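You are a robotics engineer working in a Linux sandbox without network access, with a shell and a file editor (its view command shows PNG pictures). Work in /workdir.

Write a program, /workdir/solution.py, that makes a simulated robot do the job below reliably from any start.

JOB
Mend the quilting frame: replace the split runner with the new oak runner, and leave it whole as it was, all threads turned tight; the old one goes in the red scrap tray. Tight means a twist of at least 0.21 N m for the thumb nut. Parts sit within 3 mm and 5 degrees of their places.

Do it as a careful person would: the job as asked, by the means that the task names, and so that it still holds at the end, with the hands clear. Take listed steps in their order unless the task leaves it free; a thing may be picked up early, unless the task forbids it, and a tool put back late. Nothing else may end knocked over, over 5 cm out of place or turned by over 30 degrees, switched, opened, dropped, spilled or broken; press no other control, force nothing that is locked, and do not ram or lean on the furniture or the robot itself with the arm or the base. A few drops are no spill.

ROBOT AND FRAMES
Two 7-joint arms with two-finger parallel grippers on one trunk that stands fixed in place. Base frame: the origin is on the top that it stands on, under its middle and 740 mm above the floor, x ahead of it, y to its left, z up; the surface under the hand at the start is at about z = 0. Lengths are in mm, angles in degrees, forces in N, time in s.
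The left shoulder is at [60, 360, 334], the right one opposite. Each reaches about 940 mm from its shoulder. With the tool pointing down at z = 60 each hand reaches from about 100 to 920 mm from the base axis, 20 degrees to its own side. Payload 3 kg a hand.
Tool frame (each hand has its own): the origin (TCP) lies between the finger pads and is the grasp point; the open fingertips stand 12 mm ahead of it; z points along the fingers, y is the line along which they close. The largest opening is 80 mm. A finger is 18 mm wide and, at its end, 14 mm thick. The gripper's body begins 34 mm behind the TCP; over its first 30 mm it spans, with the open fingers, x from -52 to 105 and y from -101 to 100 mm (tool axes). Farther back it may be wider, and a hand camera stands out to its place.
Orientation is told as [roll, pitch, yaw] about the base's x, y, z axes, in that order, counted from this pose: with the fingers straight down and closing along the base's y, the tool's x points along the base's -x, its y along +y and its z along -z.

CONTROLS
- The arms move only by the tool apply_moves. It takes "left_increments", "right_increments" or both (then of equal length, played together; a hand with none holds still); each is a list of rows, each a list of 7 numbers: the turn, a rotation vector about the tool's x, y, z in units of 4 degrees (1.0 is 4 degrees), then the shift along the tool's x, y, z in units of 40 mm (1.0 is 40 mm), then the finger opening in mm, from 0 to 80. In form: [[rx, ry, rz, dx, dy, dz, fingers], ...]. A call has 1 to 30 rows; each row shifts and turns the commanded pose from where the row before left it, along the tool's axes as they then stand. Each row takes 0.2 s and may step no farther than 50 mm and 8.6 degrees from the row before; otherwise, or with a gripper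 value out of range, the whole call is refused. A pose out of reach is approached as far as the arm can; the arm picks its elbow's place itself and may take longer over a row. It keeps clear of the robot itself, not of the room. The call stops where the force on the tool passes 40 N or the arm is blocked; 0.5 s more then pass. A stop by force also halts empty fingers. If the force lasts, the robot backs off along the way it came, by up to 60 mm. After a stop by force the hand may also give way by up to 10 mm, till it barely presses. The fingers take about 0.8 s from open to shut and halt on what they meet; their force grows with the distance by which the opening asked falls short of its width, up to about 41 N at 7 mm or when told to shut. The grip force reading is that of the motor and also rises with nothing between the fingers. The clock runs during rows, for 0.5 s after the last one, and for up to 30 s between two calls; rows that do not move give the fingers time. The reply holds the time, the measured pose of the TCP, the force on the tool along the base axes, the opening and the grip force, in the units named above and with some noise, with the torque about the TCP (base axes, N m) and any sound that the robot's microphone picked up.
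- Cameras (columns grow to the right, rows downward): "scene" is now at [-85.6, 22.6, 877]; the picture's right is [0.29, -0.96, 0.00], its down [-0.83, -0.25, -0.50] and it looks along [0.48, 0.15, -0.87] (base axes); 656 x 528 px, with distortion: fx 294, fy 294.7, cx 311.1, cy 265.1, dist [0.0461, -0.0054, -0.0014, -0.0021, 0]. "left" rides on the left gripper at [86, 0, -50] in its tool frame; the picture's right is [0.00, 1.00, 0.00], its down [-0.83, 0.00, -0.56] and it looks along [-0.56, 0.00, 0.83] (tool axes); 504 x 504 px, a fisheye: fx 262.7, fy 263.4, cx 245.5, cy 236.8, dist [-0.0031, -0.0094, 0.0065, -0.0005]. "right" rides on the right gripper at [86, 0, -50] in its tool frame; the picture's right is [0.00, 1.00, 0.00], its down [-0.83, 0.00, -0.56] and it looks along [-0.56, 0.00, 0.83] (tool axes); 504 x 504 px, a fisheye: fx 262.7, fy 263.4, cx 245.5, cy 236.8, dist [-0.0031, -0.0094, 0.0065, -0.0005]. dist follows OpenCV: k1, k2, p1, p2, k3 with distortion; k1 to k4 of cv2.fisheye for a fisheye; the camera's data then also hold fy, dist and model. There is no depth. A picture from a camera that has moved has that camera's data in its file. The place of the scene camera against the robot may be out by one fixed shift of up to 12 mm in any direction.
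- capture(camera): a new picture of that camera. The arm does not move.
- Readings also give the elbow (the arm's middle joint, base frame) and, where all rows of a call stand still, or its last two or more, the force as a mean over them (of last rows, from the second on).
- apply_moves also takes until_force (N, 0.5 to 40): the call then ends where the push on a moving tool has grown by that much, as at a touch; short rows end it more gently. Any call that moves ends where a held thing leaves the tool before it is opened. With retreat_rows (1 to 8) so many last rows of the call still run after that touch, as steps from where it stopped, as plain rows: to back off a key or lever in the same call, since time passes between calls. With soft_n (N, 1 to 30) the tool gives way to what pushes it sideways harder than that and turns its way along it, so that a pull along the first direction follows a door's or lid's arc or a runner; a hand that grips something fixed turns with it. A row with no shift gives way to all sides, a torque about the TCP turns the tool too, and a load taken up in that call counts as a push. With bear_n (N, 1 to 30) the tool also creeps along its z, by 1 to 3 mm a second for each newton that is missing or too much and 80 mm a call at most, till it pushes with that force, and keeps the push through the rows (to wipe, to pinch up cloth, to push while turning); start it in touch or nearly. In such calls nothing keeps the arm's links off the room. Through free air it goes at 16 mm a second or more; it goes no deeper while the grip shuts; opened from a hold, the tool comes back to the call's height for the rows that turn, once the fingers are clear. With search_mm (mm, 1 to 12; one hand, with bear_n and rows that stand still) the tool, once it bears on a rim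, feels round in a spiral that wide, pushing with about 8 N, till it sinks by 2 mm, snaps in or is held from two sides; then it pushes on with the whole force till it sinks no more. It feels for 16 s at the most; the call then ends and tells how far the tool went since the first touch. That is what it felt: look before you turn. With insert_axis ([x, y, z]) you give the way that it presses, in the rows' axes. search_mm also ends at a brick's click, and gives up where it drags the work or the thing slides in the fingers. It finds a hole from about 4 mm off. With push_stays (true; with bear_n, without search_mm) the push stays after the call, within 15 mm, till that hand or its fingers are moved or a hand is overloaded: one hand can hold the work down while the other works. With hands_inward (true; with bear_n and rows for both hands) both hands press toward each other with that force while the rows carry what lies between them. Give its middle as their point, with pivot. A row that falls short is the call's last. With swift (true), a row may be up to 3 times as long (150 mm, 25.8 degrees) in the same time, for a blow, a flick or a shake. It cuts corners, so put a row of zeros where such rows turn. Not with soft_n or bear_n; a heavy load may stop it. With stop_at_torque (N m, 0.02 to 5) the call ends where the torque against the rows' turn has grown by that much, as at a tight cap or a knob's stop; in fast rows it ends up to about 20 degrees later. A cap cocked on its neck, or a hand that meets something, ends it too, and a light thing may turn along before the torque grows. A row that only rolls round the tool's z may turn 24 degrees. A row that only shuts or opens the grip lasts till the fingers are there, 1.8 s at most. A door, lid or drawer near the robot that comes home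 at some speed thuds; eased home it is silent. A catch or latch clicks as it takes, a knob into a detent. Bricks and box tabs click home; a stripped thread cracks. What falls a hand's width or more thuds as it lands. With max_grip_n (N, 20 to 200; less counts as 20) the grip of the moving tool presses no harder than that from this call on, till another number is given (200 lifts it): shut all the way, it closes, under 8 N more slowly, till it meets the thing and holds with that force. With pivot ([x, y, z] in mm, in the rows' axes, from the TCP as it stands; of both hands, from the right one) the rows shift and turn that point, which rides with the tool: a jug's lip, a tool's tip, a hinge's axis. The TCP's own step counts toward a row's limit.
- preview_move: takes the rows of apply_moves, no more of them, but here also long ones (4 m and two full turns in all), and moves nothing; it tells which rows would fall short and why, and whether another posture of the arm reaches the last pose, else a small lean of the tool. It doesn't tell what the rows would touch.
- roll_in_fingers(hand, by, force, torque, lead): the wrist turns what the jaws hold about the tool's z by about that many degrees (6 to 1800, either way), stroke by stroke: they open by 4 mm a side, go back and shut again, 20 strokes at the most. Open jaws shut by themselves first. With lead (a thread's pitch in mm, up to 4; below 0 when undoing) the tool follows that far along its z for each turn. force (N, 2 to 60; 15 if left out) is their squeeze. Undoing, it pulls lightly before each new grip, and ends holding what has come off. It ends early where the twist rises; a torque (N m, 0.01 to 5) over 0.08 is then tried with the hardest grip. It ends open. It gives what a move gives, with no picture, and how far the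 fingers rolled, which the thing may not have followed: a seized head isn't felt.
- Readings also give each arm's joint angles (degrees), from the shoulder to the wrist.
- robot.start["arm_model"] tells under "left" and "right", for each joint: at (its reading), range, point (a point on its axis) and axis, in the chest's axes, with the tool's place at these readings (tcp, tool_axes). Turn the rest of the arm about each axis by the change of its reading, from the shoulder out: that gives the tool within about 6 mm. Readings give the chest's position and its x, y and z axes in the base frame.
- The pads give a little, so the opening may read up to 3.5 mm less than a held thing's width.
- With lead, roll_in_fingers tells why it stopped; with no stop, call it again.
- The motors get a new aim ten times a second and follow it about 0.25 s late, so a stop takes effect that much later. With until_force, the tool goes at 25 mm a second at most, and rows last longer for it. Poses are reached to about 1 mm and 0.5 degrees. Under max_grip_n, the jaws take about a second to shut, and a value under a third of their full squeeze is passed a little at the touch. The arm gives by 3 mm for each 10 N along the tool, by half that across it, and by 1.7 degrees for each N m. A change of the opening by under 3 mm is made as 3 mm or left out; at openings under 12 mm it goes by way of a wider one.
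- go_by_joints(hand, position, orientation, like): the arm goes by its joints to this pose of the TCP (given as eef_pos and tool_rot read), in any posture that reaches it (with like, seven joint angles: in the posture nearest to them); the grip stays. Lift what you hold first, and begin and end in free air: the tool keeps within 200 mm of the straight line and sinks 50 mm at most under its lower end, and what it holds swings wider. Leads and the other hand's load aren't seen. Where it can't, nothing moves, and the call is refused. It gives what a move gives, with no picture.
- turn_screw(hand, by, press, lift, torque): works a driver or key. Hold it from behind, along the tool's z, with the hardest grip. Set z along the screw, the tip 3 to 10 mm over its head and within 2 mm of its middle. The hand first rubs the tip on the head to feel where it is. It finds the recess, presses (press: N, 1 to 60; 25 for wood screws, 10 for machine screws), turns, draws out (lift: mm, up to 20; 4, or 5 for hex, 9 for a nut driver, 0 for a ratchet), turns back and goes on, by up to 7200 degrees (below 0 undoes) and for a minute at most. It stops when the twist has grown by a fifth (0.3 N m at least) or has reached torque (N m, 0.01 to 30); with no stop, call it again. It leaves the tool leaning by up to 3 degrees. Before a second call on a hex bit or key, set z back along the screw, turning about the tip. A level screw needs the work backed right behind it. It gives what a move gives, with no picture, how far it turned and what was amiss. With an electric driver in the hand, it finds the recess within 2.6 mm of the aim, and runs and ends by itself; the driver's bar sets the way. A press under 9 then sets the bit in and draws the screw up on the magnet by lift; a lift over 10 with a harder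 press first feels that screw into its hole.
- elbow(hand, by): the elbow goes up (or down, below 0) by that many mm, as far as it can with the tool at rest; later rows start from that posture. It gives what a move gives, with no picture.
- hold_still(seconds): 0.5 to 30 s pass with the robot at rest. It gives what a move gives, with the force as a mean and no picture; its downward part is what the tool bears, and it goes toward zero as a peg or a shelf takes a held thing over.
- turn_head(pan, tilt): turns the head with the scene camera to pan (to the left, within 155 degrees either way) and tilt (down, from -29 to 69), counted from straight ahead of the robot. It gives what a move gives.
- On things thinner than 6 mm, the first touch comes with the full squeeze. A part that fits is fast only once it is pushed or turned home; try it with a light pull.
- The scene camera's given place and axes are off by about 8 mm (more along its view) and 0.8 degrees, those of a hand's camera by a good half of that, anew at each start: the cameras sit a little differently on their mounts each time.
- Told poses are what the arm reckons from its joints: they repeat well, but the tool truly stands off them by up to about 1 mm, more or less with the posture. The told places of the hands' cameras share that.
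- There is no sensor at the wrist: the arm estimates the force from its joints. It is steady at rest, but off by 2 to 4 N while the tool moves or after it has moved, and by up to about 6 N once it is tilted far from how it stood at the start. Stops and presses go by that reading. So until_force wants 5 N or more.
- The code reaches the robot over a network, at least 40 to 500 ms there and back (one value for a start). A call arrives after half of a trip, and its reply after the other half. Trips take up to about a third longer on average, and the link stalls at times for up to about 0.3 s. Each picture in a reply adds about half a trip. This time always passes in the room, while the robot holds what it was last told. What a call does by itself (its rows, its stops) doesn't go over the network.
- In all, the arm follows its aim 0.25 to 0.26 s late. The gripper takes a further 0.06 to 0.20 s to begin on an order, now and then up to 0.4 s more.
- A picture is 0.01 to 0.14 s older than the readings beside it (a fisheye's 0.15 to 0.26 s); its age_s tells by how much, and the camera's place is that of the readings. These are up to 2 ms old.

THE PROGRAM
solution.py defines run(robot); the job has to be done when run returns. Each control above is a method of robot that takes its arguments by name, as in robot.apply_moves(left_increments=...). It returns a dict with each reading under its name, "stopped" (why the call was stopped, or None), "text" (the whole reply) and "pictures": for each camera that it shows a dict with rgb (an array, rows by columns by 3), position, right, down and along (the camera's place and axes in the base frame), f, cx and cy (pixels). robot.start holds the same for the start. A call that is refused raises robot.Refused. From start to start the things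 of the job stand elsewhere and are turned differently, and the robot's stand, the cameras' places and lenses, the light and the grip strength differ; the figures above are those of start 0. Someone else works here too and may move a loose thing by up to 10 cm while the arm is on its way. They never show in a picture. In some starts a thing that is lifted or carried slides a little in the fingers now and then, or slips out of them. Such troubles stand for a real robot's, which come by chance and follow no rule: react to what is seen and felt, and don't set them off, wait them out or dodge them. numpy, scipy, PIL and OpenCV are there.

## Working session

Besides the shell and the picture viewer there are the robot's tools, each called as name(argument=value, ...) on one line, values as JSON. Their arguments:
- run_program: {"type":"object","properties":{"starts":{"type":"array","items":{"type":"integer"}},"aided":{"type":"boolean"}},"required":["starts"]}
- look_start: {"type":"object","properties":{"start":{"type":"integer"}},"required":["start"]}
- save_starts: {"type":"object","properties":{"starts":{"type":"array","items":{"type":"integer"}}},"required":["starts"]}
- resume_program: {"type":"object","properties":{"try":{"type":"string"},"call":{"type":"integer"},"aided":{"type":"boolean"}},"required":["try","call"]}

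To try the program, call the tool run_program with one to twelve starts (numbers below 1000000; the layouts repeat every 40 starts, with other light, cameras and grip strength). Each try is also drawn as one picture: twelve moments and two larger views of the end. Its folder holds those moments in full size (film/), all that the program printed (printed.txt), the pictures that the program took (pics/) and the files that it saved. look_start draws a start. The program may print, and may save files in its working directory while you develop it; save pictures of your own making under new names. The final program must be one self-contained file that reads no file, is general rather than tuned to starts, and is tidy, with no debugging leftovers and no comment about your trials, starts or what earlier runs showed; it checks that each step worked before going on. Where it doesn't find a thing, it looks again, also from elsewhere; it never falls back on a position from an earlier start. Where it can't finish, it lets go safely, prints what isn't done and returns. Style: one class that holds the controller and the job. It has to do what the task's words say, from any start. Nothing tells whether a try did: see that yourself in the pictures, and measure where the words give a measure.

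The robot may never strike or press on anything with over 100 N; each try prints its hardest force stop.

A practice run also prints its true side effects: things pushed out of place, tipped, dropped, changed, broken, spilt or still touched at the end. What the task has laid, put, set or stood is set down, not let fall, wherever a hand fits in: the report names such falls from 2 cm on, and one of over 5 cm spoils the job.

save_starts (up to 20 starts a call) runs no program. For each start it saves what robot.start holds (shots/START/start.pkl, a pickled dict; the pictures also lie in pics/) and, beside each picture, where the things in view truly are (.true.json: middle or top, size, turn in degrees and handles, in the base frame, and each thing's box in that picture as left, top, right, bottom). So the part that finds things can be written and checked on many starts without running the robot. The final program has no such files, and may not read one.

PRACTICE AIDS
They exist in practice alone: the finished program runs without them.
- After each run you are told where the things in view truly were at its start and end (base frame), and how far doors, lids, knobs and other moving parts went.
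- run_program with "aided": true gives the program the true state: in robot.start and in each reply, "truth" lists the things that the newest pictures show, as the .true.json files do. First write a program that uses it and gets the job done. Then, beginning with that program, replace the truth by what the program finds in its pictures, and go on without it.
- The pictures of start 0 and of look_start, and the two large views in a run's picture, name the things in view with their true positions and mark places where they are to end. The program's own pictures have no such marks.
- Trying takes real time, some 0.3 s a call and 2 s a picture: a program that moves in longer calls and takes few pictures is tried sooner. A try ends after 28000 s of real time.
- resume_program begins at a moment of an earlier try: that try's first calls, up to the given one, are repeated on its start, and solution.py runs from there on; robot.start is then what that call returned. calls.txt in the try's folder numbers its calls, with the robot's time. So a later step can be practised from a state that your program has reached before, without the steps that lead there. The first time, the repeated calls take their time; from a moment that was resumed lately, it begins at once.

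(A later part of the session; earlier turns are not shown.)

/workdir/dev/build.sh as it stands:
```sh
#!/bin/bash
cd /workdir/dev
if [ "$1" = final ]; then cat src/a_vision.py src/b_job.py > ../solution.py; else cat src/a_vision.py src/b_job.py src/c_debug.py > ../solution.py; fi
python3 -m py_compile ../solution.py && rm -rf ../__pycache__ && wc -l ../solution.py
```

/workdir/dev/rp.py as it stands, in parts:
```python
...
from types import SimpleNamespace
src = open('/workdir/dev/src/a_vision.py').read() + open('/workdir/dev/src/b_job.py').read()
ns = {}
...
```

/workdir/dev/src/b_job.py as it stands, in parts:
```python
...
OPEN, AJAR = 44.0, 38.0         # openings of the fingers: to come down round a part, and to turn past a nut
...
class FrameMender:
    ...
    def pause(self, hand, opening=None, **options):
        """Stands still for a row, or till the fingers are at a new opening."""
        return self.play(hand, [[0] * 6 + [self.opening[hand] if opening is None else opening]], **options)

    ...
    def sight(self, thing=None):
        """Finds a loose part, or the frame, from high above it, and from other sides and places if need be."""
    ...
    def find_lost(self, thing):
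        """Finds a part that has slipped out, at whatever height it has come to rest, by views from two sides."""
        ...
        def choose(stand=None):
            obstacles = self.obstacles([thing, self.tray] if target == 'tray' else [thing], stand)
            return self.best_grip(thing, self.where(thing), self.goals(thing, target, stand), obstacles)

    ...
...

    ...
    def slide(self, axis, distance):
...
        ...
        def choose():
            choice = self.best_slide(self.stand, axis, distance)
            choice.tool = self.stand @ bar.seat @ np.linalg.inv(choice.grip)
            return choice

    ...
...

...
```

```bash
        if thing.mounted and thing.form is NUT:
            self.unscrew(hand, thing)
            thing.grip = pose(z=self.where(thing)[2, 3] - self.tool(hand)[2, 3])
        else:
            self.pause(hand, 0, max_grip_n=FULL)
            thing.grip = np.linalg.inv(self.tool(hand)) @ choice.found
        self.held[hand], thing.mounted, thing.fallen = thing, False, False
        self.look(hand)
        bottom = (self.tool(hand) @ thing.grip)[2, 3]
        self.rise(hand, max(12, STUD_TOP + 6 - bottom) if bottom > 20 else 12, 5.0)
        self.lift(hand)
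        return hand

    def check_spot(self, thing, hands=HANDS):
        """Chooses another spot for a part if it has none, or something has come near to it."""
        if thing.spot is None or self.gap(carry(thing.spot, footprint(thing.form)), self.obstacles([thing])) < 20:
            self.keep_spot(thing, hands)

    def lay_down(self, hand, target):
        """Sets the held part down on its spot or in the tray."""
        thing = self.held[hand]
        if target == 'tray':
            self.peek(hand, target, lambda view: self.see_loose(view, self.tray))
        else:
            self.check_spot(thing, [hand])
        goal = self.best_goal(hand, thing.grip, self.goals(thing, target), self.obstacles([thing, self.tray]))[1]
        self.travel(hand, goal @ np.linalg.inv(thing.grip))
        self.look(hand)
        tool = goal @ np.linalg.inv(thing.grip)
        self.glide(hand, raised(tool, self.tool(hand)[2, 3]))
        self.rise(hand, tool[2, 3] + 10 - self.tool(hand)[2, 3], 5.0, until_force=12.0)
        height = self.touch_down(hand, tool[2, 3] - 6) - tool[2, 3]
        if height > 3:
            self.look(hand)
            tool = goal @ np.linalg.inv(thing.grip)
            height = self.touch_down(hand, tool[2, 3] - 6, 9.0) - tool[2, 3]
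        if not -4.5 < height < 3:
            if target == 'spot':
                self.shunned.append((thing.form.solids[0], thing.spot))
            self.lift(hand)
            raise RuntimeError(f'there was no bare ground under {thing.name}')
        self.let_go(hand, goal[2, 3])
        self.rise(hand, 60)
        thing.fallen, thing.spot = target == 'tray', None
        if not self.see_loose(self.look(hand), thing, 40) or apart(thing.pose, goal) > 15:
            thing.lost = True
            self.find_lost(thing)
            if target == 'tray' and np.any(np.abs(difference(goal, thing.pose)[:3]) > [25, 30, 4]):
                raise RuntimeError(f'{thing.name} does not lie in the tray')

    def peek(self, hand, target, see):
        """Looks past the held part at where it is to go, till that is seen where the hand expects it."""
        thing = self.held[hand]
        back, height = (50, TRAVEL + 40) if target == 'tray' else (0, TRAVEL)
        for attempt in range(6):
            obstacles = self.obstacles([thing, self.tray])
            goal = self.best_goal(hand, thing.grip, self.goals(thing, target), obstacles)[1]
            above = levelled(goal @ np.linalg.inv(thing.grip), height + 20 * attempt)
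            stops = [above @ pose(-back, s * (0 if thing.form is NUT else 120)) for s in SIDES]
            stops.sort(key=lambda stop: self.strain(hand, stop, obstacles) + apart(stop, self.stand) / 50)
            self.travel(hand, stops[0])
            view = self.look(hand)
            if see(view) and min(apart(goal, other) for other, _ in self.goals(thing, target)) < 15:
                return view
        raise RuntimeError(f'the place for {thing.name} was not found')

    def put_on(self, hand):
        """Lowers the held part over its stud or studs, lets go and checks that it sits."""
        thing = self.held[hand]
        stand = self.studs(self.peek(hand, 'seat', self.see_frame))
        goal = self.best_goal(hand, thing.grip, self.goals(thing, 'seat', stand), self.obstacles([thing]))[1]
        above = raised(goal, stand[2, 3] + STUD_TOP + 4)
        if thing.form is not NUT:
            self.glide(hand, pose(z=20) @ above @ np.linalg.inv(thing.grip))
        self.glide(hand, above @ np.linalg.inv(thing.grip), 12.0)
        if not self.see_frame(self.look(hand)) or apart(self.stand, stand) > 2:
            raise RuntimeError('the frame has moved')
        self.settle(hand, above @ np.linalg.inv(thing.grip))
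        home = (goal @ np.linalg.inv(thing.grip))[2, 3]
        if all(self.touch_down(hand, home - 5, force) > home + 2 for force in (5.0, 9.0)):
            self.rise(hand, STUD_TOP + 6 - (self.tool(hand) @ thing.grip)[2, 3], 5.0)
            raise RuntimeError(f'{thing.name} did not go onto the studs')
        self.let_go(hand, goal[2, 3])
        thing.mounted, thing.spot = True, None
        if not self.seen_sitting(hand, thing):
            thing.mounted, thing.lost = False, True
            raise RuntimeError(f'{thing.name} does not sit in its place')

    def seen_sitting(self, hand, thing):
        """Lifts the hand off a part and checks its seat, by a second view if the first leaves doubt."""
        self.pause(hand, OPEN)
        self.lift(hand)
        view = self.look(hand)
        if self.see_frame(view) and self.sits(view, thing):
            return True
        view = self.overlook(self.where(thing)[:2, 3], TRAVEL + 30, heading(self.tool(hand)) + np.array([90, -90]))
        return self.see_frame(view) and self.sits(view, thing)

    def transfer(self, thing, target):
        """Brings a part to its 'spot', its 'seat' or the 'tray'."""
        hand = next((hand for hand in HANDS if self.held[hand] is thing), None) or self.take(thing, target)
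        if target == 'seat':
            self.put_on(hand)
        else:
            self.lay_down(hand, target)

    # ------------------------------------------------------------ threads

    def turns(self, angle, climb, opening):
        """The steps that turn the hand about its own axis and lift it, by whole tenths of a mm."""
        count = max(1, int(np.ceil(abs(angle) / 25 - 0.02)))
        climbs = np.diff(np.round(np.linspace(0, climb, count + 1), 1))
        return [[0, 0, step, 0, 0, angle / count, opening] for step in climbs]

    def stroke(self, hand, nut, angle, squeeze):
        """Lets go of a nut, winds the wrist back, shuts on it again and turns it, anticlockwise seen from above."""
        wrist = self.state[hand + '_joint angles'][6]
        room = WRIST[1] - wrist if angle * HANDS[hand] < 0 else wrist - WRIST[0]
        back = np.sign(angle) * np.clip(abs(angle) - room, 0, STROKE)
        start = nut.seat[2, 3]
        end = np.clip(start + PITCH * angle / 360, STRETCHER_TOP, THREAD_TOP)
        sag = self.stand[2, 3] + start + 16 - self.tool(hand)[2, 3]
        steps = [[0] * 6 + [AJAR]] + self.turns(-back, sag, AJAR) + [[0] * 6 + [AJAR], [0] * 6 + [0]]
        if not self.play(hand, steps + self.turns(angle, end - start, 0), swift=True, max_grip_n=squeeze):
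            self.pause(hand, OPEN)
            self.lift(hand)
            raise RuntimeError(f'the hand was stopped while it turned {nut.name}')
        nut.seat = raised(nut.seat, end)

    def unscrew(self, hand, nut):
        """Turns the nut between the fingers off its thread, with a turn to spare, and keeps hold of it."""
        for _ in range(int(np.ceil(((THREAD_TOP - nut.seat[2, 3]) / PITCH + 1) * 360 / STROKE))):
            self.stroke(hand, nut, STROKE, FULL)
        if self.see_mounted(self.look(hand), nut, (2, 2, 1, 0.1, 0.1, 1)).score < 0.4:
            self.pause(hand, OPEN)
            self.lift(hand)
            nut.seat = raised(nut.seat, STRETCHER_TOP)
            raise RuntimeError(f'{nut.name} has not come up its thread')

    def held_twist(self, hand):
        """Opens the fingers and gives the twist that they had on the nut."""
        self.pause(hand)
        loaded = self.state[hand + '_ft_torque'][2]
        self.pause(hand, AJAR)
        return loaded - self.state[hand + '_ft_torque'][2]

    def tighten(self, nut):
        """Runs a nut down its stud, and turns it on in short strokes till it is felt to hold the twist."""
        hand = self.approach(nut, lambda: self.best_grip(nut, self.where(nut), [], self.obstacles([nut]))).hand
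        while nut.seat[2, 3] > STRETCHER_TOP:
            left = (nut.seat[2, 3] - STRETCHER_TOP) / PITCH * 360
            self.stroke(hand, nut, -min(STROKE, left + 30), SQUEEZE)
        for angle in (8, 8, 8, 8, 8, 120) * 5:
            self.stroke(hand, nut, -angle, SQUEEZE)
            twist = self.held_twist(hand)
            if twist >= TIGHT:
                break
        if not self.seen_sitting(hand, nut) or twist < TIGHT:
            raise RuntimeError(f'{nut.name} did not come tight')
        print(f'{nut.name} holds {twist:.2f} N m')

    # ------------------------------------------------------------ the job

    def slide(self, axis, distance):
        """Slides the whole frame along one of its own axes, held by the middle of a bar. Gives how far it went."""
        bar = self.best_slide(self.stand, axis, distance).bar

        def choose():
            choice = self.best_slide(self.stand, axis, distance)
            choice.tool = self.stand @ bar.seat @ np.linalg.inv(choice.grip)
            return choice

        hand = self.approach(bar, choose).hand
        self.pause(hand, 0, max_grip_n=FULL)
        start, way = self.tool(hand), self.stand[:3, axis]
        self.glide(hand, pose(*(distance * way)) @ start, 7.0)
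        gone = (self.tool(hand)[:3, 3] - start[:3, 3]) @ way
        self.stand = pose(*(gone * way)) @ self.stand
        self.pause(hand, OPEN)
        self.sight()
        return gone

    def make_room(self, strain):
        for axis, distance in self.plan_slides(strain):
            self.slid.append((axis, self.slide(axis, distance)))

    def prepare(self):
        """Finds everything, slides the frame to where the hands can get at it, and keeps spots for its parts."""
        self.find_frame()
        self.ready(self.vantage(self.stand[:2, 3], 230, range(0, 360, 90))[0])
        self.survey()
        self.make_room(self.job_strain)
        if self.slid:
            self.survey()
        for thing in self.stretchers + self.nuts:
            self.keep_spot(thing)

    def slide_back(self):
        while self.slid:
            axis, distance = self.slid[-1]
            self.slide(axis, -distance)
            self.slid.pop()

    def steps(self):
        """The job as a list of (what is to be done, method, its arguments)."""
        steps = [('find the work', self.prepare, ())]
        steps += [(f'take {thing.name} off', self.transfer, (thing, 'spot')) for thing in self.nuts + self.stretchers]
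        steps += [('put the split runner in the scrap tray', self.transfer, (self.split, 'tray'))]
        steps += [(f'put {bar.name} on', self.transfer, (bar, 'seat')) for bar in [self.new] + self.stretchers]
        for nut in self.nuts:
            steps += [(f'put {nut.name} on', self.transfer, (nut, 'seat')), (f'tighten {nut.name}', self.tighten, (nut,))]
        return steps + [('leave the frame where it stood', self.slide_back, ())]

    def attempt(self, method, *arguments, times=5):
        """Does a step, again if it goes wrong. Tells whether it was done."""
        for _ in range(times):
            try:
                method(*arguments)
                return True
            except (RuntimeError, self.robot.Refused) as trouble:
                print(f'Setback: {trouble}.')
        return False

    def work(self):
        steps = self.steps()
        while steps and self.attempt(steps[0][1], *steps[0][2]):
            steps.pop(0)
        for hand in HANDS:
            if self.held[hand] is not None:
                self.attempt(self.transfer, self.held[hand], 'spot', times=3)
        for hand in HANDS:
            self.attempt(self.rest, hand, times=2)
        print('Not done: ' + '; '.join(step[0] for step in steps) + '.' if steps else 'The frame is mended.')


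def run(robot):
    FrameMender(robot).work()
'''
open('src/b_job.py', 'w').write(s)

s = open('src/c_debug.py').read()
rep("_depth = [0]\n", "_depth = [0]\n_TR = []\n_print = print\ndef print(*a):\n    _TR.append(' '.join(map(str, a)))\n    if a and isinstance(a[0], str) and (a[0].startswith(('Setback', 'Not done', 'The frame', 'Traceback', 'REFUSED')) or ' holds ' in a[0]): _print(*a)\n")
rep("'transfer calibrate sight survey slide put_on lay_down take'", "'transfer calibrate sight survey slide put_on lay_down take tighten find_lost'")
rep("'recognise see_mounted sits plan_slides release_bar screw_down see_loose redness'", "'recognise see_mounted sits plan_slides see_loose redness held_twist'")
rep("_wrap('ready', lambda s, r, h: s.correction[h]) if 0 else None\n", "_wrap('stroke', lambda s, r, h, *a: _hand(s, r, h) + ' g%.0f T%.2f q%.0f' % (s.state[h + '_grasp_force'], s.state[h + '_ft_torque'][2], s.state[h + '_joint angles'][6]))\n")
cut("    print('\\n' + '.'", "corr', m.correction)", "    print('END', m.state['time_s'], 'calls', len(_LOG['calls']), '")
s += "    open('trace.txt', 'w').write('\\n'.join(_TR) + '\\n')\n"
open('src/c_debug.py', 'w').write(s)
E
python3 edit1.py && ./build.sh && tail -12 src/c_debug.py; python3 -m pyflakes ../solution.py 2>&1 | head; cat t_plan.py
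```

```text
1458 ../solution.py
    snd = [l for l in r.get('text', '').split('\n') if 'sound' in l.lower() or 'heard' in l.lower()]
    if (r.get('stopped') and 'until_force' not in k) or snd: print('%7.1f #%-4d  !!' % (self.state['time_s'], len(_LOG['calls'])), name, r.get('stopped'), snd)
    return r
FrameMender.call = _call
def run(robot):
    _LOG['start'] = dict(robot.start); m = FrameMender(robot)
    try: m.work()
    except Exception: print(_tb.format_exc())
    _LOG['maps'] = None if m.maps is None else vars(m.maps)
    _pk.dump(_LOG, open('log.pkl', 'wb'))
    print('END', m.state['time_s'], 'calls', len(_LOG['calls']), 'corr', m.correction)
    open('trace.txt', 'w').write('\n'.join(_TR) + '\n')
python3.13: No module named pyflakes
import sys,time
exec(open('src/a_vision.py').read()+open('src/b_job.py').read())
from truth import things,start
from mont import mont
ims=[]
class R:
    Refused=KeyError
for s in map(int,sys.argv[1:]):
    T=things(s); f=lambda n:[t for t in T if t['name']==n]
    st=f('frame stand')[0]
    r=R(); r.start=start(s); m=FrameMender(r)
    m.stand=pose(*st['centre'][:2],0,st['yaw'])
    m.scene_view=lambda:view_of(r.start['pictures']['scene'],m.correction['scene'])
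    def sight(t):
        c=np.array(st['centre'][:2]); nr=max(f('oak runner'),key=lambda t:np.hypot(*(np.array(t['centre'][:2])-c))); print('   SIGHT',t.name); t.pose=pose(*nr['centre'][:2],0,nr['yaw'])
    m.sight=sight
    t0=time.time(); m.calibrated.add(m.vantage(m.stand[:2,3],230,range(0,360,90))[0])
    for h in HANDS: m.resting[h]=True
    m.survey(); t1=time.time()
    j0=m.job_strain(m.stand); sl=m.plan_slides(); s0=m.stand; cs=[]
    for a,d in sl: b=m.best_slide(m.stand,a,d); cs.append((b.hand,int(b.cost))); m.stand=m.stand@nudge(d*np.eye(6)[a])
    t2=time.time(); j1=m.job_strain(m.stand)
    try:
        for t in m.stretchers+m.nuts: m.keep_spot(t)
    except RuntimeError as e: print(e)
    g=m.best_grip(m.new,m.new.pose,m.goals(m.new,'seat'),m.obstacles(m.nuts+m.stretchers+[m.split,m.new]))
    print(s,m.calibrated,round(j0,1),sl,cs,round(j1,1),'new',g.hand,g.grip[0,3],round(g.cost,1),f'{t1-t0:.1f} {t2-t1:.1f} {time.time()-t2:.1f}s',flush=True)
    im=plan_view(m.scene_view(),MAP_MIDDLE,MAP_HALF,MAP_CELL,0)[0][...,::-1].copy()
    im[m.maps.bare>0]=im[m.maps.bare>0]*.7+[0,70,0]; im[m.maps.clutter<=0]=im[m.maps.clutter<=0]*.6+[100,0,0]; im[m.maps.tall<=0]=im[m.maps.tall<=0]*.4+[0,0,150]
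    im=cv2.resize(im.clip(0,255).astype(np.uint8),None,fx=2,fy=2)
    def box(T,h,col): cv2.polylines(im,[(((carry(T,np.array([(1,1,0),(1,-1,0),(-1,-1,0),(-1,1,0)])*h)[:,:2]-MAP_MIDDLE)/MAP_CELL+MAP_HALF)*2).astype(np.int32)],True,col,1)
    box(m.stand,[150,112,0],(255,255,0))
    for t in m.parts:
        if t.spot is not None: box(t.spot,t.form.half,(0,255,255))
        if not t.mounted: box(t.pose,t.form.half,(255,0,255))
    im=np.ascontiguousarray(im[70:-30,60:-80].transpose(1,0,2)[::-1,::-1]); cv2.putText(im,str(s),(5,20),0,.7,(255,255,255),2); ims.append(im)
mont(ims,sys.argv[1]+'_plan.png',5,.95)
```

```bash
cd /workdir/dev; cat > ed.py <<'E'
class Ed:
    def __init__(e, path='/workdir/dev/src/b_job.py'): e.path = path; e.s = open(path).read()
    def rep(e, old, new):
        assert e.s.count(old) == 1, (e.s.count(old), old)
        e.s = e.s.replace(old, new)
    def cut(e, start, end, new):
        assert e.s.count(start) == 1, (e.s.count(start), start)
        a = e.s.index(start); b = e.s.index(end, a)
        e.s = e.s[:a] + new + e.s[b:]
    def __enter__(e): return e
    def __exit__(e, t, *a):
        if t is None: open(e.path, 'w').write(e.s)
E
python3 - <<'E'
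from ed import Ed
with Ed() as e:
    e.rep('''        if thing.lost:
            self.find_lost(thing)
            if not thing.fallen and choose().cost > 25:
                self.make_room(lambda stand: choose(stand).cost)
        if target == 'spot':
            self.check_spot(thing)
''','''        if target == 'spot':
            self.check_spot(thing)
        if thing.lost:
            self.find_lost(thing)
            if not thing.fallen and choose().cost > 25:
                self.make_room(lambda stand: choose(stand).cost)
''')
    e.rep('''held by the middle of a bar. Gives how far it went."""''','''held by the middle of a bar, and notes how far."""''')
    e.rep('''        self.pause(hand, OPEN)
        self.sight()
        return gone
''','''        if self.slid and self.slid[-1][0] == axis:
            gone += self.slid.pop()[1]
        if abs(gone) > 10:
            self.slid.append((axis, gone))
        self.pause(hand, OPEN)
        self.sight()
''')
    e.rep("            self.slid.append((axis, self.slide(axis, distance)))","            self.slide(axis, distance)")
    e.rep('''        while self.slid:
            axis, distance = self.slid[-1]
            self.slide(axis, -distance)
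            self.slid.pop()
''','''        for axis, distance in self.slid[::-1]:
            self.slide(axis, -distance)
        if self.slid:
            raise RuntimeError('the frame did not slide all the way back')
''')
E
sed -i 's/m.plan_slides()/m.plan_slides(m.job_strain)/' t_plan.py; ./build.sh; timeout 500 python3 t_plan.py 16 5 8 27 14 & timeout 500 python3 t_plan.py 17 19 21 25 39; wait
```

```text
1461 ../solution.py
17 {'right'} 4.3 [] [] 4.3 new left 0.0 1.4 2.6 0.2 6.7s
16 {'right'} 88.4 [(0, 30)] [('right', 15)] 55.7 new right 0.0 27.9 3.0 8.3 6.3s
19 {'right'} 26.9 [(1, -30)] [('right', 0)] 4.4 new left 0.0 1.4 3.0 0.4 6.6s
21 {'right'} 102.6 [(1, -60)] [('right', 0)] 4.3 new left 0.0 1.4 3.0 0.7 6.6s
25 {'right'} 143.2 [(1, -60)] [('right', 0)] 4.5 new left 0.0 1.4 3.1 0.6 5.4s
5 {'right'} 431.8 [(1, 150)] [('left', 27)] 9.4 new left 0.0 1.5 3.1 15.1 4.3s
39 {'right'} 208.9 [(0, 120)] [('right', 0)] 4.5 new right -20.0 1.7 2.3 1.4 3.4s
8 {'right'} 134.2 [(1, -60)] [('right', 0)] 22.7 new right 20.0 5.5 2.3 6.3 6.7s
   SIGHT new runner
27 {'right'} 372.7 [(0, 30), (1, -90)] [('right', 0), ('right', 0)] 16.4 new left -60.0 13.3 3.1 8.9 7.7s
14 {'right'} 3.3 [] [] 3.3 new right 0.0 0.4 2.9 0.1 3.8s
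```

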